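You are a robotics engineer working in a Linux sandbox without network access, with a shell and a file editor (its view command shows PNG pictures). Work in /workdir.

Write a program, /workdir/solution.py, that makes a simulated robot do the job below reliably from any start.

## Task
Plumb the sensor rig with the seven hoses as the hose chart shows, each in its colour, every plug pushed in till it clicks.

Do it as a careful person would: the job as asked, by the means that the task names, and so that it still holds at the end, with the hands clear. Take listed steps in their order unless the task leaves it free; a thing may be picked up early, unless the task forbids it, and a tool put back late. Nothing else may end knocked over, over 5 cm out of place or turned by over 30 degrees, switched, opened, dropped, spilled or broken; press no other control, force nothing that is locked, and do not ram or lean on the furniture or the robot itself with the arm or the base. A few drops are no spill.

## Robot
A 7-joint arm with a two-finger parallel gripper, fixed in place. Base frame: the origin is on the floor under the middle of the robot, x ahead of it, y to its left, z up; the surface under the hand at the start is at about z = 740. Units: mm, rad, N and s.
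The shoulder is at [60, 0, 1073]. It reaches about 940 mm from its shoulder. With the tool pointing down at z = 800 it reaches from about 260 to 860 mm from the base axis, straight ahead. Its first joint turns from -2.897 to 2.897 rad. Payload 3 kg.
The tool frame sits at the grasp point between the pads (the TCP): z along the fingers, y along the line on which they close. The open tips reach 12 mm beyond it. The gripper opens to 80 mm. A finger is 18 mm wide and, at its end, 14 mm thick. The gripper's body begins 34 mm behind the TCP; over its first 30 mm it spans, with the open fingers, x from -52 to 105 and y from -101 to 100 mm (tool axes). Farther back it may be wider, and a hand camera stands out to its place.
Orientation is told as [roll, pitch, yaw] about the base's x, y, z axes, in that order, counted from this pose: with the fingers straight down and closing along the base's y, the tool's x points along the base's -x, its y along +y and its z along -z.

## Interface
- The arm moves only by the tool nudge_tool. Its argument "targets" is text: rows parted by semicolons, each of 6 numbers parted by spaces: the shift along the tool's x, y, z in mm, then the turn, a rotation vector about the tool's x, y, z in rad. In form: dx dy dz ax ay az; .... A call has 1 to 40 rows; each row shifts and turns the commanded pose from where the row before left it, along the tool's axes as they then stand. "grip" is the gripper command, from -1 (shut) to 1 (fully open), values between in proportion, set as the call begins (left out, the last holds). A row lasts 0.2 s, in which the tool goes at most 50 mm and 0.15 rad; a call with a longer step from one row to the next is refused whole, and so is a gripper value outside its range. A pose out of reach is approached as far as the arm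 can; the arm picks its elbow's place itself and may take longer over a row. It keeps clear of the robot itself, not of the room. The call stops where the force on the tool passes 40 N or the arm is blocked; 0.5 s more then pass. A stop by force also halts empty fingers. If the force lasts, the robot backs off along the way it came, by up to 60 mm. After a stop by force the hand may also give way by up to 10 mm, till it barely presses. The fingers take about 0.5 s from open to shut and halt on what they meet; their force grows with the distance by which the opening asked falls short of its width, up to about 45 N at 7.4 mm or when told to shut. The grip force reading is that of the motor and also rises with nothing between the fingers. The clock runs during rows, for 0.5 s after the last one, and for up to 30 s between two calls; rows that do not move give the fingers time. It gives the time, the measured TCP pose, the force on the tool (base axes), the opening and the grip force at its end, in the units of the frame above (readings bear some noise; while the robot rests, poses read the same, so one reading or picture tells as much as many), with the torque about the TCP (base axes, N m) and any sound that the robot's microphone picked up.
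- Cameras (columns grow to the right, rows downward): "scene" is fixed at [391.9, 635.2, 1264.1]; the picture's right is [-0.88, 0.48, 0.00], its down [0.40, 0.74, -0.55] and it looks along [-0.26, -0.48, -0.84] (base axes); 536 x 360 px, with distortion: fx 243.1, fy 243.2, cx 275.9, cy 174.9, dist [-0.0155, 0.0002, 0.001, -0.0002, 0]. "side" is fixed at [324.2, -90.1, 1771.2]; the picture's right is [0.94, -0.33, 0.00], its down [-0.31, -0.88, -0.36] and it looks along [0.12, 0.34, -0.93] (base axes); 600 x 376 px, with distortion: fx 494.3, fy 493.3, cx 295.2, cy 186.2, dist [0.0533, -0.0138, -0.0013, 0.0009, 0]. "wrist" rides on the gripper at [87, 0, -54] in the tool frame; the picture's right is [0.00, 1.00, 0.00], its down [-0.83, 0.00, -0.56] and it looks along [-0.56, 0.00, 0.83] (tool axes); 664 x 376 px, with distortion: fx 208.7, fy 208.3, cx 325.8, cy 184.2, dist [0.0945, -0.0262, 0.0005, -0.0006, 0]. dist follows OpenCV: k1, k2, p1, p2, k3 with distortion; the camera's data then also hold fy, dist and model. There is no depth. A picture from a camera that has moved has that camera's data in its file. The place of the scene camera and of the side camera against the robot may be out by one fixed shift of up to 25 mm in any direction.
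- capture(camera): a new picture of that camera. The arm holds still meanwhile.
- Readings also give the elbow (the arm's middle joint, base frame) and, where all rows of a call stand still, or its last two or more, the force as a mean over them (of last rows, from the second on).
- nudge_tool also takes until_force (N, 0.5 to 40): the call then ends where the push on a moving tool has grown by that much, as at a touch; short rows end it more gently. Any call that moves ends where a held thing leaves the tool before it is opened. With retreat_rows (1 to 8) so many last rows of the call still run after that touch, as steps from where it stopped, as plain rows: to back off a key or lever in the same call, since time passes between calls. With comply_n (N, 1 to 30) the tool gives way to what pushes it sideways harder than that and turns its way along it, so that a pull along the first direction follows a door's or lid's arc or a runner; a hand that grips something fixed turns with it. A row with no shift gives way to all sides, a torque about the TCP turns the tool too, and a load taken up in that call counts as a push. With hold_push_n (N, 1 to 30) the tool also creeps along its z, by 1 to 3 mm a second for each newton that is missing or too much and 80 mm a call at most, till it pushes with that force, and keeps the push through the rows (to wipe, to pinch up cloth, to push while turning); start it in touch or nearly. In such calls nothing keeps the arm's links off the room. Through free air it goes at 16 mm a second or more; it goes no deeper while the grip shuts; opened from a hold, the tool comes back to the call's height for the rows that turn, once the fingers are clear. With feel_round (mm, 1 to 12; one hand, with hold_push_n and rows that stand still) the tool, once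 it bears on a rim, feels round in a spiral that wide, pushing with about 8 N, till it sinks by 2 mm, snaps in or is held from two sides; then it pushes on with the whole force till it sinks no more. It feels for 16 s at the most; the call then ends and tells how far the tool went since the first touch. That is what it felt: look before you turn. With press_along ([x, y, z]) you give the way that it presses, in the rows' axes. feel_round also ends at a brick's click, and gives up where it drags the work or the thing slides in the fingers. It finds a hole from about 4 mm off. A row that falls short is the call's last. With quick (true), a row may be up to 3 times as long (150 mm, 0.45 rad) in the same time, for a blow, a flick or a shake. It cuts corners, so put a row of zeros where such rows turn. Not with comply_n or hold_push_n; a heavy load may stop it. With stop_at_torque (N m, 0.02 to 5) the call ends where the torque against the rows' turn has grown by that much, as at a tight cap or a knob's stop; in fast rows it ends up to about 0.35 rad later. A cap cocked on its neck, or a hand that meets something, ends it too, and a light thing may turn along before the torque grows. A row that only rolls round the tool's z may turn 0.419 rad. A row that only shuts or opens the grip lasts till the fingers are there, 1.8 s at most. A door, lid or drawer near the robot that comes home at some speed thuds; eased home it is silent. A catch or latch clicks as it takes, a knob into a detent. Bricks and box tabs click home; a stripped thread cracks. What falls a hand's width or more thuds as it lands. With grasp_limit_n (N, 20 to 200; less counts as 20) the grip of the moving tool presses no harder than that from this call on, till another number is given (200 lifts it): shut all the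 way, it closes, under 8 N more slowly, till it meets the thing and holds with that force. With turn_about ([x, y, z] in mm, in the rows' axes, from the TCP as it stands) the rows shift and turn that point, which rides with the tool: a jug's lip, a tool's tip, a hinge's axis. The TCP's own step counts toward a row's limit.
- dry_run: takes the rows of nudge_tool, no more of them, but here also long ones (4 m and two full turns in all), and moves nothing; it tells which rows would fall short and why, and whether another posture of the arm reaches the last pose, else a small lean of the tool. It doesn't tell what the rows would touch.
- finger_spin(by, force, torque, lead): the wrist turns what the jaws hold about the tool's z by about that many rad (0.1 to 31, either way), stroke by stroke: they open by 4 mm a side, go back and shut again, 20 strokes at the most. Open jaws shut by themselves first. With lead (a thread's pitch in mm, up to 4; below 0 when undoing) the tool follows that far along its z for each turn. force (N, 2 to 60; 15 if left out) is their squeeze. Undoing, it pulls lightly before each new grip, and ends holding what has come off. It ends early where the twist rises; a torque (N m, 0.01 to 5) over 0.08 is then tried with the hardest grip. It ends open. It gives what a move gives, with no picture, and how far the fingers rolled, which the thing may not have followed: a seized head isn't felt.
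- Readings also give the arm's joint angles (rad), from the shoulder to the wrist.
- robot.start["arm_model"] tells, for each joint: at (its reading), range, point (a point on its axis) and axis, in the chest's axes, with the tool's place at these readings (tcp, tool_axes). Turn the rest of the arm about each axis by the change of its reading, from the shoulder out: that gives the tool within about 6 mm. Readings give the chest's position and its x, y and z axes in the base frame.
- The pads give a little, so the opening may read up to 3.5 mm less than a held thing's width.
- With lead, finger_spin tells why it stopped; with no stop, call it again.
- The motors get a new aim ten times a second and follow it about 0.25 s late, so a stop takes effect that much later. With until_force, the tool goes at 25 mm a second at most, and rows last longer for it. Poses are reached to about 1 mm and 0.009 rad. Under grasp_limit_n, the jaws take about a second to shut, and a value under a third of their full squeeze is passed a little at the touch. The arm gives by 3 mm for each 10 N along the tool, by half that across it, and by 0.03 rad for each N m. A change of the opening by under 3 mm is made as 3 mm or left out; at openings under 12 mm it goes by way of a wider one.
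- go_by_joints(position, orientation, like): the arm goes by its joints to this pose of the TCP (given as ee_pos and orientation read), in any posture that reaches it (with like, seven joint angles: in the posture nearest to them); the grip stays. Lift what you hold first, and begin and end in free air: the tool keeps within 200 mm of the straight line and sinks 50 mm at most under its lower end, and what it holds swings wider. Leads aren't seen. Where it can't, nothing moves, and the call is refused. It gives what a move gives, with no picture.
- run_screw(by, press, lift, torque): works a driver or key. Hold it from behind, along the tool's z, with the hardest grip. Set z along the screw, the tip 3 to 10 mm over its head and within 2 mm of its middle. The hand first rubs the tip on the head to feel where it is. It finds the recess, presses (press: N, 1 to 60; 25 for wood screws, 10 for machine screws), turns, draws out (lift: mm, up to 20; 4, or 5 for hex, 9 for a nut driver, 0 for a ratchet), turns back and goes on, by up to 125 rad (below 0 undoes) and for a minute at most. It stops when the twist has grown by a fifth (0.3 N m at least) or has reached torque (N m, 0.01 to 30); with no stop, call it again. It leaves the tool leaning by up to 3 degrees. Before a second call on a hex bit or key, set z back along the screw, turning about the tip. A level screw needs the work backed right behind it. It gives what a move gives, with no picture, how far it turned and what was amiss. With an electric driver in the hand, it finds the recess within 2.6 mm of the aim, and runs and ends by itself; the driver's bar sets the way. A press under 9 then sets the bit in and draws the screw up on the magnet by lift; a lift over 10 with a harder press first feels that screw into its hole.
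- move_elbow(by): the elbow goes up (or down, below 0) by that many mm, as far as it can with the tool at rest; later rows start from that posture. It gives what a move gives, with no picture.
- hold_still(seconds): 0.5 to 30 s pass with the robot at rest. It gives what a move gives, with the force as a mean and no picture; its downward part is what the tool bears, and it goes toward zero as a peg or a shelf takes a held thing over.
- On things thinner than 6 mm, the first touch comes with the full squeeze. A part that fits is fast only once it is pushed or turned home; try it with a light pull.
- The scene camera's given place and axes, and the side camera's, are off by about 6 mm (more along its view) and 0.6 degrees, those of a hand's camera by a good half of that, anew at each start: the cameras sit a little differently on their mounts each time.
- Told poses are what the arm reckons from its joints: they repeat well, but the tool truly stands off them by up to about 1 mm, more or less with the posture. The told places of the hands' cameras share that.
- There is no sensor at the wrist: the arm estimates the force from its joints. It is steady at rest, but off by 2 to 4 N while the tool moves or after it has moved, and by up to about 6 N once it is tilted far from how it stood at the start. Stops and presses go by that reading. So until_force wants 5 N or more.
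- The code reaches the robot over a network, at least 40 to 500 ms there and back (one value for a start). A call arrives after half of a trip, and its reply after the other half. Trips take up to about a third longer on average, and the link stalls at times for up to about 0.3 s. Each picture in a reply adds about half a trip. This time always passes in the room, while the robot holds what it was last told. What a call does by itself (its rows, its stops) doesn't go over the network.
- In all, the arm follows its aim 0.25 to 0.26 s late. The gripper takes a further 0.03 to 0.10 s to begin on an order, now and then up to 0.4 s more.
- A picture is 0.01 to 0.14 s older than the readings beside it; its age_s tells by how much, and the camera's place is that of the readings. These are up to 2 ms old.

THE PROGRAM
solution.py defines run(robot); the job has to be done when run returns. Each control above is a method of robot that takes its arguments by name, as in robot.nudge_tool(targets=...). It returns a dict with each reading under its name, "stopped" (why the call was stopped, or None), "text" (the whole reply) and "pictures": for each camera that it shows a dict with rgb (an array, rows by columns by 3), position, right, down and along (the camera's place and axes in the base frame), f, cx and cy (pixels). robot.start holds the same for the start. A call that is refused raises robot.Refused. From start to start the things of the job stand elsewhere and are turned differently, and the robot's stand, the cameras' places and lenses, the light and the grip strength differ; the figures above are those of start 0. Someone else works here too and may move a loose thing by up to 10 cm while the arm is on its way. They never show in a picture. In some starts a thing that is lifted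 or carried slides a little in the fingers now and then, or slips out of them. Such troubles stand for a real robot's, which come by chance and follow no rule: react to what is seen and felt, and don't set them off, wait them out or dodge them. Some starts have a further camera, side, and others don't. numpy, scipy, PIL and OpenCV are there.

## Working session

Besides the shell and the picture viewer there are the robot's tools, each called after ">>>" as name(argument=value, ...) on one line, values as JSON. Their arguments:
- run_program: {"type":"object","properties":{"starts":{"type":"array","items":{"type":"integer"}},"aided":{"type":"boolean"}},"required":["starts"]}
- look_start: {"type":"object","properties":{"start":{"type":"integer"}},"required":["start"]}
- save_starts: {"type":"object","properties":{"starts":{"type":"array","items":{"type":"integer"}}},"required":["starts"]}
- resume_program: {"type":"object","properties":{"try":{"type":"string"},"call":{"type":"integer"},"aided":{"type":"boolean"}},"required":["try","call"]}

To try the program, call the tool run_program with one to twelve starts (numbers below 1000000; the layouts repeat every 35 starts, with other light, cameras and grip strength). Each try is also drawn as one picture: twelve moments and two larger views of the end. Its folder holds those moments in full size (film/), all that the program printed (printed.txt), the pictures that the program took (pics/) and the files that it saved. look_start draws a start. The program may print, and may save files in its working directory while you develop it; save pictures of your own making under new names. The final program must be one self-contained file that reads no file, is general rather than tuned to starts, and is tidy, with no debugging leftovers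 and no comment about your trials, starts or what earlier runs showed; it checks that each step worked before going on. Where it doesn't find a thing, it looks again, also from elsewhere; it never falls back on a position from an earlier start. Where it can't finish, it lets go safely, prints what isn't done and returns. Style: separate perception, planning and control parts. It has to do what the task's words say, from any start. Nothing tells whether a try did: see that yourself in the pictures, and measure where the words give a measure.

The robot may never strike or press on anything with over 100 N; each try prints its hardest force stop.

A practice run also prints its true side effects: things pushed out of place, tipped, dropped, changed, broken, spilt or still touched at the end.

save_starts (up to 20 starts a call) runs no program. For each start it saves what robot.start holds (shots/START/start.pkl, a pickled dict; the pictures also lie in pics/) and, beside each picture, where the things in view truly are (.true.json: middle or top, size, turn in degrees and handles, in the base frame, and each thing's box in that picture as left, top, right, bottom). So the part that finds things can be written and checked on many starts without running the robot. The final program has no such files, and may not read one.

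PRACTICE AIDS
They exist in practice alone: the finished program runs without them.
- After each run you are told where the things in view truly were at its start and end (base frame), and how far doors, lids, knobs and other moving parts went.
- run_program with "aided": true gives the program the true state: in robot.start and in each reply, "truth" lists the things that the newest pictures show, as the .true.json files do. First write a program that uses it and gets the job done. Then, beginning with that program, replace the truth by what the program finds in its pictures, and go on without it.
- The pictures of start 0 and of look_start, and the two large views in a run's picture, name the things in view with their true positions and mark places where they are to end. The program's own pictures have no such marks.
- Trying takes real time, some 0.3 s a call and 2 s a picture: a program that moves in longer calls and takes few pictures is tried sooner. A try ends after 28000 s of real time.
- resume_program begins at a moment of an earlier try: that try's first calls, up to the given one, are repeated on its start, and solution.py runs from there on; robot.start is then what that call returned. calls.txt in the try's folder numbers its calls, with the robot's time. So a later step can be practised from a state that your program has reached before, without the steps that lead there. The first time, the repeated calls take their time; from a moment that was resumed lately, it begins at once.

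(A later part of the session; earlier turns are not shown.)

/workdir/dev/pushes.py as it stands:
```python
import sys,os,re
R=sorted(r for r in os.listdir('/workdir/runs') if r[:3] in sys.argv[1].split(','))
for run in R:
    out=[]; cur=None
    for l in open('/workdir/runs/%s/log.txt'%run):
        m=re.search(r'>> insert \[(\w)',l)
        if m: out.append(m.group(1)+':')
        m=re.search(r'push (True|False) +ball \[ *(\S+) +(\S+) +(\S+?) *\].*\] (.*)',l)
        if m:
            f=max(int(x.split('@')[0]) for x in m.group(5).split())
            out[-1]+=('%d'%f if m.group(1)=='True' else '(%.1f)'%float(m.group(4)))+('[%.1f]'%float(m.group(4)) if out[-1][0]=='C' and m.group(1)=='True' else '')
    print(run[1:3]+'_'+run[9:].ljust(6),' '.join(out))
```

>>> run_program(starts=[146719,464906,543948,196735,441003,932579,705780,656361,126953,849705,121391,939729], aided=true)

```text
start 146719: the program ran to its end; ended at 1570 s after 856 calls; force stops 0; side effects: none; picture: runs/049_start146719/film.png
truly, at the start (base frame, mm): red hose middle [282.0, 414.0, 751.0]; red hose plug middle [327.0, 331.0, 754.0], turned 40.0 degrees; red hose plug middle [356.0, 355.0, 754.0], turned -140.0 degrees; white hose middle [847.0, -1.0, 751.0]; white hose plug middle [771.0, 53.0, 754.0], turned -136.0 degrees; white hose plug middle [798.0, 79.0, 754.0], turned 43.0 degrees; white hose middle [781.0, -63.0, 751.0]; white hose plug middle [705.0, -8.0, 754.0], turned -136.0 degrees; white hose plug middle [733.0, 18.0, 754.0], turned 43.0 degrees; white hose middle [715.0, -124.0, 751.0]; white hose plug middle [639.0, -70.0, 754.0], turned -136.0 degrees; white hose plug middle [667.0, -44.0, 754.0], turned 43.0 degrees; yellow hose middle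 [227.0, 367.0, 751.0]; yellow hose plug middle [271.0, 285.0, 754.0], turned -138.0 degrees; yellow hose plug middle [301.0, 309.0, 754.0], turned -139.0 degrees; green hose middle [393.0, 506.0, 751.0]
truly, at the end (base frame, mm): red hose middle [583.0, 191.0, 825.0]; red hose plug middle [500.0, 249.0, 805.0], turned 151.0 degrees; red hose plug middle [679.0, 134.0, 795.0], turned 170.0 degrees; white hose middle [704.0, 251.0, 829.0]; white hose plug middle [688.0, 222.0, 809.0], turned -142.0 degrees; white hose plug middle [635.0, 254.0, 809.0], turned 118.0 degrees; white hose middle [626.0, 192.0, 812.0]; white hose plug middle [728.0, 197.0, 810.0], turned 177.0 degrees; white hose plug middle [516.0, 202.0, 807.0], turned 105.0 degrees; white hose middle [518.0, 292.0, 867.0]; white hose plug middle [534.0, 317.0, 819.0], turned -2.0 degrees; white hose plug middle [594.0, 280.0, 810.0], turned -116.0 degrees; yellow hose middle [622.0, 175.0, 825.0]; yellow hose plug middle [601.0, 114.0, 796.0], turned 5.0 degrees; yellow hose plug middle [565.0, 209.0, 806.0], turned -27.0 degrees; green hose middle [550.0, 138.0, 836.0]
green hose 3-D: a pose was out of reach
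seated 1234ABCDEFGHPV

start 464906: the program ran to its end; ended at 1410 s after 780 calls; force stops 0; side effects: none; picture: runs/049_start464906/film.png
truly, at the start (base frame, mm): red hose middle [419.0, 182.0, 751.0]; red hose plug middle [387.0, 94.0, 754.0], turned -9.0 degrees; red hose plug middle [425.0, 88.0, 754.0], turned 172.0 degrees; white hose middle [522.0, -503.0, 751.0]; white hose plug middle [507.0, -411.0, 754.0], turned 178.0 degrees; white hose plug middle [545.0, -412.0, 754.0], turned -3.0 degrees; white hose middle [432.0, -499.0, 751.0]; white hose plug middle [417.0, -407.0, 754.0], turned 178.0 degrees; white hose plug middle [455.0, -408.0, 754.0], turned -3.0 degrees; white hose middle [342.0, -495.0, 751.0]; white hose plug middle [327.0, -402.0, 754.0], turned 178.0 degrees; white hose plug middle [365.0, -404.0, 754.0], turned -3.0 degrees; yellow hose middle [348.0, 192.0, 751.0]; yellow hose plug middle [316.0, 104.0, 754.0], turned 174.0 degrees; yellow hose plug middle [354.0, 99.0, 754.0], turned 173.0 degrees; green hose middle [562.0, 161.0, 751.0]
truly, at the end (base frame, mm): red hose middle [492.0, -189.0, 834.0]; red hose plug middle [486.0, -80.0, 805.0], turned 101.0 degrees; red hose plug middle [509.0, -292.0, 796.0], turned 123.0 degrees; white hose middle [615.0, -220.0, 819.0]; white hose plug middle [582.0, -243.0, 810.0], turned 145.0 degrees; white hose plug middle [574.0, -181.0, 809.0], turned 82.0 degrees; white hose middle [521.0, -215.0, 815.0]; white hose plug middle [588.0, -290.0, 810.0], turned 141.0 degrees; white hose plug middle [459.0, -122.0, 806.0], turned 52.0 degrees; white hose middle [529.0, -68.0, 860.0]; white hose plug middle [560.0, -64.0, 821.0], turned -59.0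 degrees; white hose plug middle [569.0, -134.0, 809.0], turned 175.0 degrees; yellow hose middle [435.0, -177.0, 829.0]; yellow hose plug middle [444.0, -243.0, 795.0], turned -53.0 degrees; yellow hose plug middle [495.0, -155.0, 807.0], turned -160.0 degrees; green hose middle [429.0, -187.0, 844.0]
seated 1234ABCDEFGHPV

start 543948: the program ran to its end; ended at 1721 s after 795 calls; force stops 0; side effects: none; picture: runs/049_start543948/film.png
truly, at the start (base frame, mm): red hose middle [288.0, 398.0, 751.0]; red hose plug middle [333.0, 316.0, 754.0], turned 40.0 degrees; red hose plug middle [362.0, 340.0, 754.0], turned -139.0 degrees; white hose middle [838.0, 12.0, 751.0]; white hose plug middle [761.0, 67.0, 754.0], turned -136.0 degrees; white hose plug middle [789.0, 93.0, 754.0], turned 43.0 degrees; white hose middle [772.0, -49.0, 751.0]; white hose plug middle [695.0, 5.0, 754.0], turned -136.0 degrees; white hose plug middle [723.0, 31.0, 754.0], turned 43.0 degrees; white hose middle [706.0, -110.0, 751.0]; white hose plug middle [629.0, -56.0, 754.0], turned -136.0 degrees; white hose plug middle [657.0, -30.0, 754.0], turned 43.0 degrees; yellow hose middle [233.0, 351.0, 751.0]; yellow hose plug middle [278.0, 269.0, 754.0], turned -138.0 degrees; yellow hose plug middle [307.0, 294.0, 754.0], turned -138.0 degrees; green hose middle [398.0, 491.0, 751.0]
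truly, at the end (base frame, mm): red hose middle [584.0, 186.0, 833.0]; red hose plug middle [518.0, 271.0, 805.0], turned 135.0 degrees; red hose plug middle [670.0, 122.0, 795.0], turned 176.0 degrees; white hose middle [720.0, 236.0, 828.0]; white hose plug middle [696.0, 206.0, 810.0], turned -158.0 degrees; white hose plug middle [651.0, 249.0, 810.0], turned 122.0 degrees; white hose middle [627.0, 196.0, 809.0]; white hose plug middle [731.0, 173.0, 811.0], turned 96.0 degrees; white hose plug middle [523.0, 222.0, 807.0], turned 134.0 degrees; white hose middle [571.0, 340.0, 877.0]; white hose plug middle [616.0, 282.0, 810.0], turned -31.0 degrees; white hose plug middle [564.0, 330.0, 819.0], turned -74.0 degrees; yellow hose middle [546.0, 163.0, 823.0]; yellow hose plug middle [589.0, 118.0, 795.0], turned -24.0 degrees; yellow hose plug middle [573.0, 219.0, 806.0], turned -121.0 degrees; green hose middle [542.0, 152.0, 841.0]
seated 1234ABCDEFGHPV

start 196735: the program ran to its end; ended at 1585 s after 794 calls; force stops 0; side effects: none; picture: runs/049_start196735/film.png
truly, at the start (base frame, mm): red hose middle [288.0, 388.0, 751.0]; red hose plug middle [340.0, 309.0, 754.0], turned 45.0 degrees; red hose plug middle [367.0, 336.0, 754.0], turned -135.0 degrees; white hose middle [829.0, -22.0, 751.0]; white hose plug middle [756.0, 37.0, 754.0], turned -140.0 degrees; white hose plug middle [785.0, 61.0, 754.0], turned 39.0 degrees; white hose middle [759.0, -79.0, 751.0]; white hose plug middle [686.0, -20.0, 754.0], turned -140.0 degrees; white hose plug middle [716.0, 4.0, 754.0], turned 39.0 degrees; white hose middle [690.0, -136.0, 751.0]; white hose plug middle [617.0, -77.0, 754.0], turned -140.0 degrees;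 white hose plug middle [646.0, -53.0, 754.0], turned 39.0 degrees; yellow hose middle [237.0, 336.0, 751.0]; yellow hose plug middle [289.0, 258.0, 754.0], turned -133.0 degrees; yellow hose plug middle [316.0, 285.0, 754.0], turned -134.0 degrees; green hose middle [390.0, 489.0, 751.0]
truly, at the end (base frame, mm): red hose middle [542.0, 193.0, 833.0]; red hose plug middle [474.0, 274.0, 806.0], turned 147.0 degrees; red hose plug middle [622.0, 122.0, 795.0], turned 170.0 degrees; white hose middle [675.0, 241.0, 831.0]; white hose plug middle [650.0, 205.0, 810.0], turned -156.0 degrees; white hose plug middle [606.0, 249.0, 810.0], turned 121.0 degrees; white hose middle [584.0, 191.0, 814.0]; white hose plug middle [684.0, 172.0, 811.0], turned -177.0 degrees; white hose plug middle [479.0, 225.0, 806.0], turned 109.0 degrees; white hose middle [528.0, 338.0, 878.0]; white hose plug middle [572.0, 282.0, 810.0], turned -34.0 degrees; white hose plug middle [521.0, 332.0, 820.0], turned -72.0 degrees; yellow hose middle [498.0, 167.0, 824.0]; yellow hose plug middle [542.0, 120.0, 796.0], turned -18.0 degrees; yellow hose plug middle [527.0, 221.0, 807.0], turned -109.0 degrees; green hose middle [498.0, 157.0, 843.0]
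seated 1234ABCDEFGHPV

start 441003: the program ran to its end; ended at 1298 s after 772 calls; force stops 0; side effects: none; picture: runs/049_start441003/film.png
truly, at the start (base frame, mm): red hose middle [588.0, 252.0, 751.0]; red hose plug middle [565.0, 161.0, 754.0], turned -3.0 degrees; red hose plug middle [603.0, 159.0, 754.0], turned 178.0 degrees; white hose middle [702.0, -443.0, 751.0]; white hose plug middle [683.0, -351.0, 754.0], turned -179.0 degrees; white hose plug middle [721.0, -351.0, 754.0], turned 0.0 degrees; white hose middle [612.0, -444.0, 751.0]; white hose plug middle [593.0, -352.0, 754.0], turned -179.0 degrees; white hose plug middle [631.0, -351.0, 754.0], turned 0.0 degrees; white hose middle [522.0, -444.0, 751.0]; white hose plug middle [503.0, -352.0, 754.0], turned -179.0 degrees; white hose plug middle [541.0, -352.0, 754.0], turned 0.0 degrees; yellow hose middle [516.0, 255.0, 751.0]; yellow hose plug middle [493.0, 164.0, 754.0], turned 179.0 degrees; yellow hose plug middle [531.0, 162.0, 754.0], turned 179.0 degrees; green hose middle [732.0, 245.0, 751.0]
truly, at the end (base frame, mm): red hose middle [638.0, -113.0, 833.0]; red hose plug middle [635.0, -4.0, 806.0], turned 108.0 degrees; red hose plug middle [656.0, -216.0, 796.0], turned 121.0 degrees; white hose middle [764.0, -148.0, 824.0]; white hose plug middle [730.0, -168.0, 810.0], turned 149.0 degrees; white hose plug middle [723.0, -106.0, 810.0], turned 83.0 degrees; white hose middle [673.0, -136.0, 818.0]; white hose plug middle [736.0, -215.0, 810.0], turned 145.0 degrees; white hose plug middle [608.0, -46.0, 807.0], turned 52.0 degrees; white hose middle [679.0, 8.0, 861.0]; white hose plug middle [709.0, 12.0, 820.0], turned -53.0 degrees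; white hose plug middle [718.0, -58.0, 810.0], turned 178.0 degrees; yellow hose middle [590.0, -105.0, 820.0]; yellow hose plug middle [592.0, -167.0, 796.0], turned -62.0 degrees; yellow hose plug middle [644.0, -79.0, 806.0], turned -140.0 degrees; green hose middle [578.0, -111.0, 841.0]
seated 1234ABCDEFGHPV

start 932579: the program ran to its end; ended at 1548 s after 813 calls; force stops 0; side effects: none; picture: runs/049_start932579/film.png
truly, at the start (base frame, mm): red hose middle [293.0, 384.0, 751.0]; red hose plug middle [338.0, 302.0, 754.0], turned 40.0 degrees; red hose plug middle [367.0, 326.0, 754.0], turned -139.0 degrees; white hose middle [845.0, -36.0, 751.0]; white hose plug middle [769.0, 21.0, 754.0], turned -138.0 degrees; white hose plug middle [798.0, 46.0, 754.0], turned 41.0 degrees; white hose middle [777.0, -95.0, 751.0]; white hose plug middle [702.0, -39.0, 754.0], turned -138.0 degrees; white hose plug middle [730.0, -14.0, 754.0], turned 41.0 degrees; white hose middle [710.0, -155.0, 751.0]; white hose plug middle [634.0, -99.0, 754.0], turned -138.0 degrees; white hose plug middle [663.0, -73.0, 754.0], turned 41.0 degrees; yellow hose middle [238.0, 336.0, 751.0]; yellow hose plug middle [284.0, 255.0, 754.0], turned -138.0 degrees; yellow hose plug middle [313.0, 279.0, 754.0], turned -138.0 degrees; green hose middle [402.0, 477.0, 751.0]
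truly, at the end (base frame, mm): red hose middle [564.0, 173.0, 833.0]; red hose plug middle [475.0, 226.0, 806.0], turned 163.0 degrees; red hose plug middle [647.0, 102.0, 796.0], turned 165.0 degrees; white hose middle [670.0, 226.0, 824.0]; white hose plug middle [661.0, 189.0, 809.0], turned -165.0 degrees; white hose plug middle [609.0, 224.0, 810.0], turned 132.0 degrees; white hose middle [595.0, 147.0, 818.0]; white hose plug middle [700.0, 161.0, 810.0], turned -164.0 degrees; white hose plug middle [489.0, 178.0, 807.0], turned 103.0 degrees; white hose middle [494.0, 268.0, 861.0]; white hose plug middle [512.0, 292.0, 821.0], turned -12.0 degrees; white hose plug middle [570.0, 252.0, 809.0], turned -133.0 degrees; yellow hose middle [519.0, 123.0, 828.0]; yellow hose plug middle [569.0, 86.0, 796.0], turned -12.0 degrees; yellow hose plug middle [537.0, 183.0, 805.0], turned -99.0 degrees; green hose middle [516.0, 110.0, 840.0]
seated 1234ABCDEFGHPV

start 705780: the program ran to its end; ended at 1480 s after 814 calls; force stops 0; side effects: none; picture: runs/049_start705780/film.png
truly, at the start (base frame, mm): red hose middle [439.0, 204.0, 751.0]; red hose plug middle [413.0, 114.0, 754.0], turned -5.0 degrees; red hose plug middle [451.0, 111.0, 754.0], turned 176.0 degrees; white hose middle [536.0, -476.0, 751.0]; white hose plug middle [517.0, -384.0, 754.0], turned -179.0 degrees; white hose plug middle [555.0, -384.0, 754.0], turned 0.0 degrees; white hose middle [446.0, -476.0, 751.0]; white hose plug middle [427.0, -384.0, 754.0], turned -179.0 degrees; white hose plug middle [465.0, -384.0, 754.0], turned 0.0 degrees; white hose middle [356.0, -476.0, 751.0]; white hose plug middle [337.0, -384.0, 754.0], turned -179.0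 degrees; white hose plug middle [375.0, -384.0, 754.0], turned 0.0 degrees; yellow hose middle [367.0, 210.0, 751.0]; yellow hose plug middle [341.0, 120.0, 754.0], turned 177.0 degrees; yellow hose plug middle [379.0, 117.0, 754.0], turned 177.0 degrees; green hose middle [583.0, 192.0, 751.0]
truly, at the end (base frame, mm): red hose middle [473.0, -162.0, 832.0]; red hose plug middle [485.0, -62.0, 806.0], turned 85.0 degrees; red hose plug middle [482.0, -275.0, 795.0], turned 127.0 degrees; white hose middle [591.0, -220.0, 813.0]; white hose plug middle [561.0, -235.0, 810.0], turned 140.0 degrees; white hose plug middle [561.0, -173.0, 809.0], turned 84.0 degrees; white hose middle [502.0, -203.0, 827.0]; white hose plug middle [561.0, -283.0, 809.0], turned 133.0 degrees; white hose plug middle [453.0, -100.0, 806.0], turned 72.0 degrees; white hose middle [583.0, -57.0, 871.0]; white hose plug middle [561.0, -125.0, 810.0], turned -101.0 degrees; white hose plug middle [560.0, -54.0, 819.0], turned -120.0 degrees; yellow hose middle [428.0, -156.0, 817.0]; yellow hose plug middle [424.0, -219.0, 795.0], turned -63.0 degrees; yellow hose plug middle [485.0, -138.0, 806.0], turned -152.0 degrees; green hose middle [416.0, -162.0, 840.0]
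seated 1234ABCDEFGHPV

start 656361: the program ran to its end; ended at 1274 s after 779 calls; force stops 0; side effects: none; picture: runs/049_start656361/film.png
truly, at the start (base frame, mm): red hose middle [197.0, 479.0, 751.0]; red hose plug middle [245.0, 398.0, 754.0], turned 42.0 degrees; red hose plug middle [273.0, 424.0, 754.0], turned -137.0 degrees; white hose middle [767.0, 65.0, 751.0]; white hose plug middle [690.0, 119.0, 754.0], turned -136.0 degrees; white hose plug middle [717.0, 145.0, 754.0], turned 43.0 degrees; white hose middle [702.0, 4.0, 751.0]; white hose plug middle [624.0, 57.0, 754.0], turned -136.0 degrees; white hose plug middle [652.0, 83.0, 754.0], turned 43.0 degrees; white hose middle [636.0, -58.0, 751.0]; white hose plug middle [559.0, -5.0, 754.0], turned -136.0 degrees; white hose plug middle [587.0, 22.0, 754.0], turned 43.0 degrees; yellow hose middle [144.0, 429.0, 751.0]; yellow hose plug middle [192.0, 349.0, 754.0], turned -136.0 degrees; yellow hose plug middle [220.0, 375.0, 754.0], turned -136.0 degrees; green hose middle [304.0, 575.0, 751.0]
truly, at the end (base frame, mm): red hose middle [485.0, 213.0, 834.0]; red hose plug middle [412.0, 294.0, 806.0], turned 147.0 degrees; red hose plug middle [563.0, 143.0, 797.0], turned 160.0 degrees; white hose middle [606.0, 263.0, 819.0]; white hose plug middle [590.0, 227.0, 810.0], turned -161.0 degrees; white hose plug middle [545.0, 271.0, 810.0], turned 121.0 degrees; white hose middle [525.0, 217.0, 818.0]; white hose plug middle [624.0, 194.0, 810.0], turned 170.0 degrees; white hose plug middle [418.0, 244.0, 805.0], turned 112.0 degrees; white hose middle [480.0, 371.0, 871.0]; white hose plug middle [510.0, 304.0, 810.0], turned -33.0 degrees; white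 hose plug middle [459.0, 353.0, 819.0], turned -80.0 degrees; yellow hose middle [443.0, 189.0, 825.0]; yellow hose plug middle [483.0, 141.0, 796.0], turned -23.0 degrees; yellow hose plug middle [467.0, 241.0, 805.0], turned -96.0 degrees; green hose middle [437.0, 175.0, 839.0]
seated 1234ABCDEFGHPV

start 126953: the program ran to its end; ended at 1411 s after 862 calls; force stops 0; side effects: none; picture: runs/049_start126953/film.png
truly, at the start (base frame, mm): red hose middle [287.0, 479.0, 751.0]; red hose plug middle [318.0, 390.0, 754.0], turned 31.0 degrees; red hose plug middle [351.0, 410.0, 754.0], turned -149.0 degrees; white hose middle [836.0, 55.0, 751.0]; white hose plug middle [757.0, 105.0, 754.0], turned -133.0 degrees; white hose plug middle [783.0, 133.0, 754.0], turned 46.0 degrees; white hose middle [774.0, -10.0, 751.0]; white hose plug middle [694.0, 40.0, 754.0], turned -133.0 degrees; white hose plug middle [721.0, 68.0, 754.0], turned 46.0 degrees; white hose middle [711.0, -75.0, 751.0]; white hose plug middle [632.0, -25.0, 754.0], turned -133.0 degrees; white hose plug middle [658.0, 3.0, 754.0], turned 46.0 degrees; yellow hose middle [225.0, 441.0, 751.0]; yellow hose plug middle [257.0, 353.0, 754.0], turned -147.0 degrees; yellow hose plug middle [289.0, 373.0, 754.0], turned -148.0 degrees; green hose middle [411.0, 553.0, 751.0]
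truly, at the end (base frame, mm): red hose middle [569.0, 230.0, 831.0]; red hose plug middle [511.0, 322.0, 806.0], turned 131.0 degrees; red hose plug middle [640.0, 152.0, 795.0], turned 157.0 degrees; white hose middle [695.0, 274.0, 824.0]; white hose plug middle [678.0, 232.0, 811.0], turned -170.0 degrees; white hose plug middle [639.0, 280.0, 809.0], turned 121.0 degrees; white hose middle [613.0, 230.0, 817.0]; white hose plug middle [708.0, 194.0, 810.0], turned 176.0 degrees; white hose plug middle [510.0, 272.0, 807.0], turned 104.0 degrees; white hose middle [592.0, 391.0, 872.0]; white hose plug middle [610.0, 319.0, 811.0], turned -41.0 degrees; white hose plug middle [566.0, 374.0, 820.0], turned -92.0 degrees; yellow hose middle [525.0, 211.0, 818.0]; yellow hose plug middle [560.0, 161.0, 795.0], turned -24.0 degrees; yellow hose plug middle [558.0, 262.0, 805.0], turned -109.0 degrees; green hose middle [518.0, 200.0, 840.0]
white hose H-V: the plug has slid in the fingers
seated 1234ABCDEFGHPV

start 849705: the program ran to its end; ended at 1463 s after 804 calls; force stops 0; side effects: none; picture: runs/049_start849705/film.png
truly, at the start (base frame, mm): red hose middle [505.0, 155.0, 751.0]; red hose plug middle [501.0, 61.0, 754.0], turned 9.0 degrees; red hose plug middle [538.0, 67.0, 754.0], turned -170.0 degrees; white hose middle [648.0, -513.0, 751.0]; white hose plug middle [633.0, -420.0, 754.0], turned 178.0 degrees; white hose plug middle [671.0, -422.0, 754.0], turned -3.0 degrees; white hose middle [558.0, -509.0, 751.0]; white hose plug middle [544.0, -416.0, 754.0], turned 178.0 degrees; white hose plug middle [582.0, -418.0, 754.0], turned -3.0 degrees; white hose middle [468.0, -504.0, 751.0]; white hose plug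 middle [454.0, -411.0, 754.0], turned 178.0 degrees; white hose plug middle [492.0, -413.0, 754.0], turned -3.0 degrees; yellow hose middle [433.0, 142.0, 751.0]; yellow hose plug middle [430.0, 49.0, 754.0], turned -169.0 degrees; yellow hose plug middle [467.0, 55.0, 754.0], turned -169.0 degrees; green hose middle [647.0, 177.0, 751.0]
truly, at the end (base frame, mm): red hose middle [548.0, -208.0, 831.0]; red hose plug middle [557.0, -98.0, 806.0], turned 94.0 degrees; red hose plug middle [560.0, -311.0, 796.0], turned 135.0 degrees; white hose middle [676.0, -258.0, 825.0]; white hose plug middle [638.0, -270.0, 810.0], turned 150.0 degrees; white hose plug middle [636.0, -208.0, 810.0], turned 81.0 degrees; white hose middle [581.0, -234.0, 816.0]; white hose plug middle [639.0, -318.0, 810.0], turned 146.0 degrees; white hose plug middle [526.0, -137.0, 805.0], turned 63.0 degrees; white hose middle [642.0, -91.0, 874.0]; white hose plug middle [634.0, -160.0, 809.0], turned -104.0 degrees; white hose plug middle [632.0, -89.0, 819.0], turned -122.0 degrees; yellow hose middle [502.0, -194.0, 817.0]; yellow hose plug middle [500.0, -257.0, 796.0], turned -59.0 degrees; yellow hose plug middle [559.0, -174.0, 805.0], turned -150.0 degrees; green hose middle [491.0, -201.0, 841.0]
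seated 1234ABCDEFGHPV

start 121391: the program ran to its end; ended at 1370 s after 804 calls; force stops 0; side effects: none; picture: runs/049_start121391/film.png
truly, at the start (base frame, mm): red hose middle [278.0, 378.0, 751.0]; red hose plug middle [339.0, 306.0, 754.0], turned 51.0 degrees; red hose plug middle [362.0, 336.0, 754.0], turned -128.0 degrees; white hose middle [853.0, 8.0, 751.0]; white hose plug middle [774.0, 60.0, 754.0], turned -134.0 degrees; white hose plug middle [802.0, 87.0, 754.0], turned 44.0 degrees; white hose middle [789.0, -55.0, 751.0]; white hose plug middle [710.0, -3.0, 754.0], turned -134.0 degrees; white hose plug middle [738.0, 24.0, 754.0], turned 44.0 degrees; white hose middle [725.0, -118.0, 751.0]; white hose plug middle [646.0, -66.0, 754.0], turned -134.0 degrees; white hose plug middle [674.0, -40.0, 754.0], turned 44.0 degrees; yellow hose middle [234.0, 321.0, 751.0]; yellow hose plug middle [294.0, 249.0, 754.0], turned -126.0 degrees; yellow hose plug middle [318.0, 279.0, 754.0], turned -127.0 degrees; green hose middle [367.0, 491.0, 751.0]
truly, at the end (base frame, mm): red hose middle [621.0, 196.0, 826.0]; red hose plug middle [545.0, 269.0, 805.0], turned 173.0 degrees; red hose plug middle [683.0, 107.0, 795.0], turned 154.0 degrees; white hose middle [745.0, 213.0, 845.0]; white hose plug middle [716.0, 188.0, 809.0], turned -179.0 degrees; white hose plug middle [675.0, 235.0, 809.0], turned 122.0 degrees; white hose middle [646.0, 185.0, 814.0]; white hose plug middle [748.0, 153.0, 810.0], turned 114.0 degrees; white hose plug middle [546.0, 219.0, 806.0], turned 107.0 degrees; white hose middle [611.0, 334.0, 874.0]; white hose plug middle [644.0, 271.0, 809.0], turned -62.0 degrees; white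 hose plug middle [597.0, 324.0, 820.0], turned -85.0 degrees; yellow hose middle [567.0, 160.0, 818.0]; yellow hose plug middle [603.0, 111.0, 796.0], turned -16.0 degrees; yellow hose plug middle [595.0, 212.0, 806.0], turned -107.0 degrees; green hose middle [560.0, 149.0, 841.0]
seated 1234ABCDEFGHPV

start 939729: the program ran to its end; ended at 1352 s after 829 calls; force stops 1, the hardest at 40 N; side effects: none; picture: runs/049_start939729/film.png
truly, at the start (base frame, mm): red hose middle [191.0, 459.0, 751.0]; red hose plug middle [256.0, 391.0, 754.0], turned 55.0 degrees; red hose plug middle [277.0, 423.0, 754.0], turned -124.0 degrees; white hose middle [781.0, 51.0, 751.0]; white hose plug middle [703.0, 103.0, 754.0], turned -135.0 degrees; white hose plug middle [730.0, 130.0, 754.0], turned 44.0 degrees; white hose middle [717.0, -12.0, 751.0]; white hose plug middle [639.0, 40.0, 754.0], turned -135.0 degrees; white hose plug middle [666.0, 67.0, 754.0], turned 44.0 degrees; white hose middle [652.0, -75.0, 751.0]; white hose plug middle [574.0, -23.0, 754.0], turned -135.0 degrees; white hose plug middle [601.0, 4.0, 754.0], turned 44.0 degrees; yellow hose middle [150.0, 399.0, 751.0]; yellow hose plug middle [215.0, 332.0, 754.0], turned -123.0 degrees; yellow hose plug middle [236.0, 363.0, 754.0], turned -123.0 degrees; green hose middle [273.0, 578.0, 751.0]
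truly, at the end (base frame, mm): red hose middle [503.0, 263.0, 833.0]; red hose plug middle [435.0, 342.0, 806.0], turned -173.0 degrees; red hose plug middle [550.0, 163.0, 795.0], turned 145.0 degrees; white hose middle [615.0, 266.0, 818.0]; white hose plug middle [594.0, 239.0, 810.0], turned 164.0 degrees; white hose plug middle [560.0, 291.0, 810.0], turned 117.0 degrees; white hose middle [527.0, 240.0, 807.0]; white hose plug middle [621.0, 200.0, 810.0], turned 159.0 degrees; white hose plug middle [430.0, 292.0, 805.0], turned 117.0 degrees; white hose middle [516.0, 404.0, 873.0]; white hose plug middle [533.0, 331.0, 810.0], turned -41.0 degrees; white hose plug middle [493.0, 390.0, 820.0], turned -94.0 degrees; yellow hose middle [506.0, 249.0, 820.0]; yellow hose plug middle [471.0, 178.0, 796.0], turned -11.0 degrees; yellow hose plug middle [477.0, 279.0, 806.0], turned -108.0 degrees; green hose middle [429.0, 209.0, 865.0]
seated 1234ABCDEFGHPV
```

```bash
cd /workdir; python3 dev/sm.py 049 2>&1 | cut -c1-220 | head -80; python3 dev/pushes.py 049 | cut -c1-200 | tail -30; python3 dev/drift4.py 049 - | cut -c1-200 | tail -30
```

```text
Traceback (most recent call last):
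  File "/workdir/dev/sm.py", line 5, in <module>
    for l in open('/workdir/runs/%s/log.txt'%run):
             ~~~~^^^^^^^^^^^^^^^^^^^^^^^^^^^^^^^^
FileNotFoundError: [Errno 2] No such file or directory: '/workdir/runs/049/log.txt'
49_121391 G:21 F:19 H:14 V:23 A:21 4:(-2.7)27 C:20[-6.1] 2:(-3.5)30 1:17 B:17 3:22 D:19 P:(-1.8)23 E:(-2.7)29
49_126953 G:17 F:(-3.8)18 H: H:(-4.0)23 V:21 A:20 4:22 C:20[-7.2] 2:(-3.2)31 1:19 B:17 3:24 D:16 P:(-3.8)22 E:(-3.0)24
49_146719 G:(-2.4)27 F:(-4.7)21 H:(-4.7)21 V:(-6.2)21 A:(-3.4)25 4:(-4.6)23 C:22[-7.1] 2:23 1:22 B:(-2.8)24 3:22 D:(-3.2)25 P:(-3.2)24 E:(-3.3)26
49_196735 G:23 F:(-3.7)24 H:(-3.1)28 V:22 A:17 4:16 C:22[-6.1] 2:21 1:21 B:(-3.8)34 3:22 D:22 P:22 E:(-3.6)24
49_441003 G:22 F:22 H:(-4.3)24 V:21 A:22 4:24 C:20[-6.0] 2:21 1:20 B:21 3:(-4.0)29 D:22 P:17 E:(-5.1)20
49_464906 G:20 F:19 H:(-3.4)29 V:19 A:16 4:15 C:23[-7.2] 2:21 1:21 B:22 3:(-5.5)25 D:(-4.2)24 P:20 E:(-5.3)24
49_543948 G:17 F:(-5.8)26 H:21 V:21 A:23 4:18 C:19[-7.2] 2:(-2.7)30 1:22 B:(-3.8)26 3:(-5.3)21 D:18 P:22 E:24
49_656361 G:18 F:21 H:(-2.7)25 V:23 A:24 4:16 C:22[-6.1] 2:23 1:20 B:22 3:18 D:(-3.7)28 P:17 E:(-3.4)21
49_705780 G:(-3.0)28 F:(-2.5)27 H:(-3.0)30 V:21 A:23 4:24 C:(-4.5)24[-8.3] 2:23 1:17 B:(-5.7)20 3:(-5.2)25 D:22 P:(-2.9)27 E:(-2.5)28
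49_849705 G:(-3.1)23 F:(-3.9)26 H:(-2.4)29 V:20 A:20 4:(-4.8)23 C:24[-7.0] 2:20 1:(-3.5)22 B:25 3:(-4.1)30 D:22 P:(-5.4)26 E:20
49_932579 G:(-1.3)26 F:(-3.7)22 H:(-1.0)26 V:22 A:(-3.3)26 4:20 C:18[-6.2] 2:21 1:20 B:22 3:23 D:(-3.1)23 P:24 E:(-2.9)24
49_939729 G:(-2.7)17 F:(-3.0)26 H:(-1.5)30 V:19 A:(-2.5)27 4:23 C:22[-6.2] 2:20 1:20 B:18 3:16 D:14 P:(-5.2)22 E:(-4.1)26
A curl  1 turn   16 bearing 290 drawn   -3 dist 233 head  -30 radial 702 49_939729 out -50 lean 45 roll -5
C curl  1 turn   12 bearing 280 drawn    3 dist 222 head  -25 radial 731 49_126953 out -21 lean 45 roll 14
C curl  1 turn   13 bearing 281 drawn   -2 dist 229 head  -29 radial 776 49_543948 out -5 lean 45 roll 77
C curl  1 turn   13 bearing 281 drawn    1 dist 228 head  -25 radial 676 49_656361 out -7 lean 45 roll -25
C curl  1 turn   13 bearing 282 drawn   -1 dist 228 head  -26 radial 732 49_196735 out -55 lean 45 roll 33
C curl  1 turn   14 bearing 278 drawn   -3 dist 228 head  -29 radial 804 49_146719 out -9 lean 45 roll 113
C curl  1 turn   15 bearing 285 drawn    0 dist 227 head  -26 radial 653 49_705780 out -17 lean 45 roll -23
C curl  1 turn   15 bearing 278 drawn   -0 dist 228 head  -29 radial 757 49_441003 out -36 lean 45 roll 53
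C curl  1 turn   17 bearing 278 drawn   -1 dist 225 head  -28 radial 768 49_932579 out -41 lean 45 roll 78
C curl  1 turn   19 bearing 287 drawn   -0 dist 221 head  -29 radial 643 49_939729 out -58 lean 45 roll -60
-200 -20 21 6 13AAAACCCCCGGGGGPPPPP
-20 0 28 4 11133333AAAAAAACCCCCCCGHPPPP
0 10 18 0 11111133AGGGHHHHPP
10 20 4 0 13GG
20 30 3 0 3GP
30 40 3 0 13H
40 60 4 0 HHHH
60 200 2 0 HH
```

```bash
cd /workdir && cat dev/gap2.py; cat dev/gap3.py; grep -n "TROUBLE\|40 N\|passed\|unsound" runs/049_*/log.txt | cut -c1-260
```

```text
import sys,os,re; sys.path.insert(0,'/workdir/dev')
exec(open('/workdir/dev/lib.py').read())
cols=[]; W=124
for run in sorted(r for r in os.listdir('/workdir/runs') if r[:3] in sys.argv[1].split(',')):
    s=dec(pickle.load(open(sorted(glob.glob('/workdir/runs/%s/state_*.pkl'%run))[-1],'rb'))); rig=s['st']['rig']; e,g=s['error'],s['gains']
    L=open('/workdir/runs/%s/log.txt'%run).read(); N=pics(run); G=dict(re.findall(r'gap (\w) pic (\d+)',L)); col=[]
    for name in 'C2BD':
        if name not in G: col.append(np.zeros((W,W,3),np.uint8)); continue
        v=View(pic(run,N[int(G[name])]),e,g); c=v.project(rig.port(name)[None]+UP*14)[0]; S=0.85
        im=cv2.warpAffine(bgr(v.rgb),np.array([[S,0,W/2-c[0]*S],[0,S,W/2-c[1]*S]]),(W,W),flags=cv2.INTER_CUBIC); im=(255*(im/255.)**0.65).astype(np.uint8)
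        cv2.putText(im,'%s %s'%(run[9:],name),(2,11),0,0.42,(0,255,255),1); col.append(im)
    cols.append(np.vstack(col))
cv2.imwrite('/workdir/view/a.png',np.hstack(cols))
import sys,os,re; sys.path.insert(0,'/workdir/dev')
exec(open('/workdir/dev/lib.py').read())
T=[]; W=250; name=sys.argv[2]
for run in sorted(r for r in os.listdir('/workdir/runs') if r[:3] in sys.argv[1].split(',')):
    s=dec(pickle.load(open(sorted(glob.glob('/workdir/runs/%s/state_*.pkl'%run))[-1],'rb'))); rig=s['st']['rig']; e,g=s['error'],s['gains']
    L=open('/workdir/runs/%s/log.txt'%run).read(); N=pics(run); G=dict(re.findall(r'gap (\w) pic (\d+)',L))
    if name not in G: continue
    v=View(pic(run,N[int(G[name])]),e,g); c=v.project(rig.port(name)[None]+UP*14)[0]; S=1.7
    im=cv2.warpAffine(bgr(v.rgb),np.array([[S,0,W/2-c[0]*S],[0,S,W/2-c[1]*S]]),(W,W),flags=cv2.INTER_CUBIC); im=(255*(im/255.)**0.65).astype(np.uint8)
    cv2.putText(im,'%s %s h%d'%(run[9:],name,np.degrees(pose_of(v.picture).heading-rig.yaw)%360),(2,11),0,0.42,(0,255,255),1); T.append(im)
while len(T)%6: T.append(T[0]*0)
cv2.imwrite('/workdir/view/a.png',np.vstack([np.hstack(T[i:i+6]) for i in range(0,len(T),6)]))
runs/049_start126953/log.txt:77: 274.2 unsound slide 19.1 y -0.1 score 0.28 pic 34
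runs/049_start126953/log.txt:78: 276.2 seat TROUBLE the plug has slid in the fingers Pose([ 105 -192  120] h71 t15)
runs/049_start126953/log.txt:79: 276.2 insert TROUBLE the plug has slid in the fingers Pose([ 105 -192  120] h71 t15)
runs/049_start126953/log.txt:80: 276.2 plug_next TROUBLE the plug has slid in the fingers Pose([ 105 -192  120] h71 t15)
runs/049_start146719/log.txt:280:1216.7 pick TROUBLE a pose was out of reach Pose([-144  293  185] h78 t-44)
runs/049_start146719/log.txt:281:1216.7 plug_next TROUBLE a pose was out of reach Pose([-144  293  185] h78 t-44)
runs/049_start932579/log.txt:241:1055.0 seat TROUBLE there is no room beside the port Pose([  37 -143   95] h255 t20)
runs/049_start939729/log.txt:348:1279.3      #779 Pose([ 33 264  24] h108 t-45) F [1.4, -2.0, -1.3] 27.0  stopped in row 9: the force on the tool passed its limit at 40 N (the readings are from after the stop); the c
```

```bash
cd /workdir && python3 dev/gap2.py 049 && cp view/a.png view/g2.png && python3 dev/gap3.py 049 2 && cp view/a.png view/g3.png; sed -n 55,100p runs/049_start126953/log.txt | cut -c1-230; echo ------; sed -n 268,292p runs/049_start146719/log.txt | cut -c1-230; echo -----; sed -n 228,256p runs/049_start932579/log.txt | cut -c1-230; echo ----; sed -n 335,360p runs/049_start939729/log.txt | cut -c1-260
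```

```text
 192.1    find_hole None 0.5 1.4  ball [-0.5  0.5  0.7] true [ 0.3  0.6 18.5] hand [-4.9  0.2 14.3] tilt 3 F [-1.6  0.5  0.3] 
 200.7    push False   ball [-1.1  0.4 -3.8] true [-0.7 -0.4 14.5] hand [-4.8  1.2 13.9] tilt 0 F [-6.7  1.3  7.6] 8@29 11@28 16@27 19@27 23@26 21@26 8@26
 204.6    regrip None   ball [-0.7  0.8 -4.5] true [-0.7 -0.4 14.5] hand [-1.6  1.2 11.8] tilt 0 F [-1.2  0.5  1. ] 
 209.4    push True   ball [-0.8  0.9 -8.6] true [-0.7 -0.4 10.5] hand [-1.6  1.3 11.7] tilt 0 F [-3.3  0.3  4.6] 12@25 18@25 18@22 5@21
 209.4 seat  -> None
 217.6 >> plug_next [white] call 134 q [ 0.6  0.3 -0.1  2.1 -0.2  0.5  0.7] skew 0.09
 221.6 unfold q [ 0.6  0.3 -0.1  2.1 -0.2  0.5  0.7] skew 0.09 > q [ 0.5 -0.5  0.   2.5  0.   1.1 -0.7] skew 0.01 
 227.2    pic 27
 228.5    pic 28
 228.5 loose_plugs  -> [Plug([   1 -298   14] h97 r0) Plug([ -50 -305   14] h98 r0) Plug([  39 -293   14] h96 r0) Plug([ -88 -310   14] h97 r0)]
 234.7    pic 29
 237.0    pic 30
 237.0 measure Plug([   2 -298   15] h97 r0) true d [ 0.2  0.9 -0.3] rise 0 side 1.23 pic 30
 243.7    pic 31
 243.7 held slide -1.6 y 0.6 score 0.44 pic 31 hand [-2.3  1.1 11. ] lean 35
 243.7 pick  -> Plug([   2 -298   15] h97 r0)
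 243.7 >> lay_out [Ins(Pose([ 101 -206   78] h72 t15)) Plug([  99 -404   14] h268 r0)] call 154 q [ 0.   1.  -0.1  1.3  0.5  1.4  0.5] skew 0.11
 270.7 >> insert [H Ins(Pose([ 101 -206   78] h72 t15))] call 160 q [ 0.8  0.6 -0.5  1.7  0.1  0.9  1.5] skew 0.42
 271.8    elbow q [ 0.8  0.6 -0.5  1.7  0.1  0.9  1.5] skew 0.42 > q [ 0.6  0.6 -0.4  1.7 -0.1  0.9  1.6] skew 0.29 
 271.8    pic 32
 273.1    pic 33
 274.2    pic 34
 274.2 unsound slide 19.1 y -0.1 score 0.28 pic 34
 276.2 seat TROUBLE the plug has slid in the fingers Pose([ 105 -192  120] h71 t15)
 276.2 insert TROUBLE the plug has slid in the fingers Pose([ 105 -192  120] h71 t15)
 276.2 plug_next TROUBLE the plug has slid in the fingers Pose([ 105 -192  120] h71 t15)
 276.2 plan_set_down  -> Plug([ 101 -295   14] h52 r0)
 306.9 set_down  -> None
 312.6 unfold q [ 0.1  0.6 -0.1  1.5  0.7  1.2  1.2] skew 0.12 > q [ 0.1 -0.5 -0.   2.5 -0.   1.1 -0.8] skew 0.01 
 314.2    pic 35
 316.4    pic 36
 318.5    pic 37
 318.5 inspect lost set() pic 37
 318.5 >> plug_next [white] call 187 q [ 0.2  0.6  0.2  1.4 -0.1  1.4  0. ] skew 0.16
 323.8 unfold q [ 0.2  0.6  0.2  1.4 -0.1  1.4  0. ] skew 0.16 > q [ 0.4 -0.5 -0.   2.5 -0.   1.1 -0.7] skew 0.01 
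 326.9    pic 38
 328.3    pic 39
 328.3 loose_plugs  -> [Plug([ 115 -365   14] h25 r0) Plug([  89 -308   14] h38 r0) Plug([ -50 -305   14] h98 r0) Plug([ -88 -310   14] h97 r0)]
 334.3    pic 40
 337.4    pic 41
 337.4 measure Plug([  88 -306   17] h33 r0) true d [ 0.1 -0.   0.2] rise 13 side 1.08 pic 41
 344.4    pic 42
 344.4 held slide -2.7 y -0.6 score 0.43 pic 42 hand [-1.3  0.3  8.9] lean 58
 347.4    pic 43
 347.4 held slide 2.0 y -0.5 score 0.51 pic 43 hand [ 1.   0.3 11. ] lean 58
 350.5    pic 44
------
1163.9    pic 100
1165.5    pic 101
1165.5 sight slide -1.0 y 1.0 score 0.54 port 0.49 [-1.4 -1.2  0. ] pic 101
1175.1    turn_upright None  Hold([-6.2  1.  10.9] 72) ball [-10.1  -0.3   6.2] F [ 1.3 -0.3 -1. ] 
1184.8    find_hole None 0.6 2.0  ball [ 0.4 -0.4 -0.1] F [ 1.3  0.8 -1. ] 
1193.4    push True   ball [ 1.  -0.6 -6.7] F [ 7.5  2.2 -5.2] 10@27 17@25 20@25 21@22 22@21 -5@21
1193.4 seat  -> None
1202.2 >> plug_next [green] call 642 q [ 1.  -0.  -0.7  2.3  0.3  1.1 -2.4] skew 0.70
1207.0 unfold q [ 1.  -0.  -0.7  2.3  0.3  1.1 -2.4] skew 0.70 > q [ 0.4 -0.5 -0.   2.5 -0.   1.1 -0.7] skew 0.01 
1209.2    pic 102
1211.5    pic 103
1211.5 loose_plugs  -> [Plug([-41 271  14] h76 r0)]
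1216.7 pick TROUBLE a pose was out of reach Pose([-144  293  185] h78 t-44)
1216.7 plug_next TROUBLE a pose was out of reach Pose([-144  293  185] h78 t-44)
1225.4 unfold q [ 0.2 -0.8  0.4  3.   1.   1.4  0.7] skew 0.28 > q [ 1.  -0.4 -0.   2.5 -0.   1.1 -0.7] skew 0.00 
1228.5    pic 104
1231.4    pic 105
1233.7    pic 106
1233.7 inspect lost set() pic 106
1233.7 >> plug_next [green] call 666 q [ 0.4  0.6 -0.2  1.4  0.1  1.4 -0.1] skew 0.17
1239.7 unfold q [ 0.4  0.6 -0.2  1.4  0.1  1.4 -0.1] skew 0.17 > q [ 0.3 -0.5  0.   2.5  0.   1.1 -0.8] skew 0.01 
1242.2    pic 107
1244.4    pic 108
1244.4 loose_plugs  -> [Plug([-41 271  14] h76 r0)]
1251.1    elbow q [-0.  -0.1  0.7  3.   1.3  0.9  0.3] skew 0.52 > q [-0.  -0.1  0.7  3.   1.3  0.9  0.3] skew 0.52 
-----
1006.2    pic 88
1009.2    pic 89
1009.2 measure Plug([-15 273  17] h81 r-10) true d [ 0.7  0.6 -1.6] rise 4 side 0.85 pic 89
1018.5    pic 90
1018.5 held slide -0.4 y -0.0 score 0.60 pic 90 hand [-2.6 -0.1 12.7] lean 40
1018.5 pick  -> Plug([-15 273  17] h81 r-10)
1018.5 >> carry [Pose([  32 -159   68] h255 t20) [475.1 225.5 794.7]] call 533 q [0.6 0.3 0.3 2.6 1.3 0.5 0.4] skew 0.11
1035.4 >> insert [B Ins(Pose([  32 -159   68] h255 t20))] call 535 q [ 0.4  0.3 -0.3  1.8  0.4  1.2 -2.4] skew 0.26
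1035.4    pic 91
1038.6    pic 92
1040.4    pic 93
1040.4 sight slide 0.2 y 0.8 score 0.60 port 0.90 [-1.5 -0.3  0. ] pic 93
1052.9    turn_upright failed  ball [-30.9  -1.    5.8] true [-39.5   0.1  21.3] hand [-2.7 -0.3 12.4] tilt 31 F [ 2.  -2.5  0.1]
1055.0 seat TROUBLE there is no room beside the port Pose([  37 -143   95] h255 t20)
1062.0    pic 94
1065.5    pic 95
1067.3    pic 96
1067.3 sight slide -0.4 y -0.2 score 0.59 port 0.91 [-1.3 -0.3  0. ] pic 96
1082.6    turn_upright None  Hold([-5.7  0.6 11.6] 70) ball [-11.8  -0.7   6.4] true [-12.5  -0.4  23.3] hand [-5.7  0.3 14.3] tilt 3 F [ 0.8 -0.4 -1.9] 
1092.3    find_hole None -0.5 2.5  ball [-1.1 -0.2  0.6] true [-1.8 -0.1 18.3] hand [-6.   0.5 13.5] tilt 3 F [ 0.8 -0.4  1.3] 
1092.3    pic 97
1092.3    gap B pic 97
1101.8    push True   ball [ 0.  -0.2 -5.6] true [-1.2  0.6 11.3] hand [-6.  -0.3 14.3] tilt 2 F [3.7 4.2 0.7] 10@28 16@27 19@26 22@26 18@23 1@23
1101.8 seat  -> None
1111.2 >> plug_next [green] call 577 q [ 0.3  0.4 -0.2  1.8  0.4  1.2 -2.4] skew 0.21
1116.0 unfold q [ 0.3  0.4 -0.2  1.8  0.4  1.2 -2.4] skew 0.21 > q [ 0.1 -0.5  0.   2.5  0.   1.1 -0.8] skew 0.03 
1120.9    pic 98
1123.3    pic 99
1123.3 loose_plugs  -> [Plug([192 148  14] h255 r-0) Plug([156 157  14] h255 r-0)]
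----
1235.5    find_hole None 0.4 1.6  ball [-0.7  0.8  0.6] true [ 0.2  1.2 18.7] hand [-4.5 -0.3 14.5] tilt 2 F [-0.   2.3 -1.4] 
1243.9    push False   ball [-0.9  0.5 -5.2] true [-0.8  1.  13.7] hand [-5.2 -0.4 14. ] tilt 4 F [-4.3  3.   0.8] 8@30 14@29 20@27 23@27 22@27 24@26 1@25
1247.4    regrip None   ball [-1.3 -0.2 -5.5] true [-0.6  0.  13.7] hand [-1.2 -0.2 11.5] tilt 4 F [ 0.1  0.8 -1. ] 
1252.3    push True   ball [-1.2  0.6 -7.6] true [ 0.4  0.2 11.7] hand [-0.5  0.4 11.1] tilt 3 F [-1.4  1.8  3. ] 12@24 18@24 22@22 3@22
1252.3 seat  -> None
1259.8 >> plug_next [white] call 763 q [ 0.2  0.1  0.5  2.3  0.3  0.5 -1. ] skew 0.48
1262.9 unfold q [ 0.2  0.1  0.5  2.3  0.3  0.5 -1. ] skew 0.48 > q [ 0.7 -0.4  0.   2.5  0.   1.1 -0.7] skew 0.03 
1265.3    pic 129
1266.6    pic 130
1266.6 loose_plugs  -> [Plug([ 32 269  14] h110 r0)]
1272.5    pic 131
1274.7    pic 132
1274.7 measure Plug([ 32 269  15] h108 r0) true d [0.1 1.2 0.4] rise 0 side 1.11 pic 132
1279.3      #779 Pose([ 33 264  24] h108 t-45) F [1.4, -2.0, -1.3] 27.0  stopped in row 9: the force on the tool passed its limit at 40 N (the readings are from after the stop); the c
1281.0    pic 133
1281.0 held slide -1.5 y -0.3 score 0.41 pic 133 hand [-2.7 -0.3 10.6] lean 45
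1281.0 pick  -> Plug([ 32 269  15] h108 r0)
1281.0 >> carry [Pose([119 -14  82] h226 t20) [492.9 390.4 808.3]] call 783 q [0.8 0.7 0.2 2.  1.  0.8 0.7] skew 0.12
1295.2 >> insert [E Ins(Pose([119 -14  82] h226 t20))] call 785 q [ 0.5  0.1  0.1  2.2  0.4  0.6 -1.1] skew 0.04
1295.2    pic 134
1297.5    pic 135
1298.5    pic 136
1298.5 sight slide -1.2 y 0.4 score 0.29 port 0.00 [0. 0. 0.] pic 136
1306.6    turn_upright None  Hold([-6.1  0.4 10.7] 71) ball [-10.1  -0.2   6. ] true [-10.6   0.1  23.7] hand [-6.   0.  12.5] tilt 2 F [-0.7  0.7 -0.7] 
1314.7    find_hole None -0.1 1.6  ball [-0.6 -0.1  1.1] true [-0.4 -0.1 18.7] hand [-5.3  0.4 12.3] tilt 2 F [ 1.5 -0.3 -1.2] 
1323.2    push False   ball [-1.4 -0.  -4.1] true [-1.3 -0.3 13.7] hand [-5.5  0.6 12.1] tilt 4 F [-2.6  2.   3.5] 8@27 13@26 19@25 20@25 21@25 24@24 4@23
```

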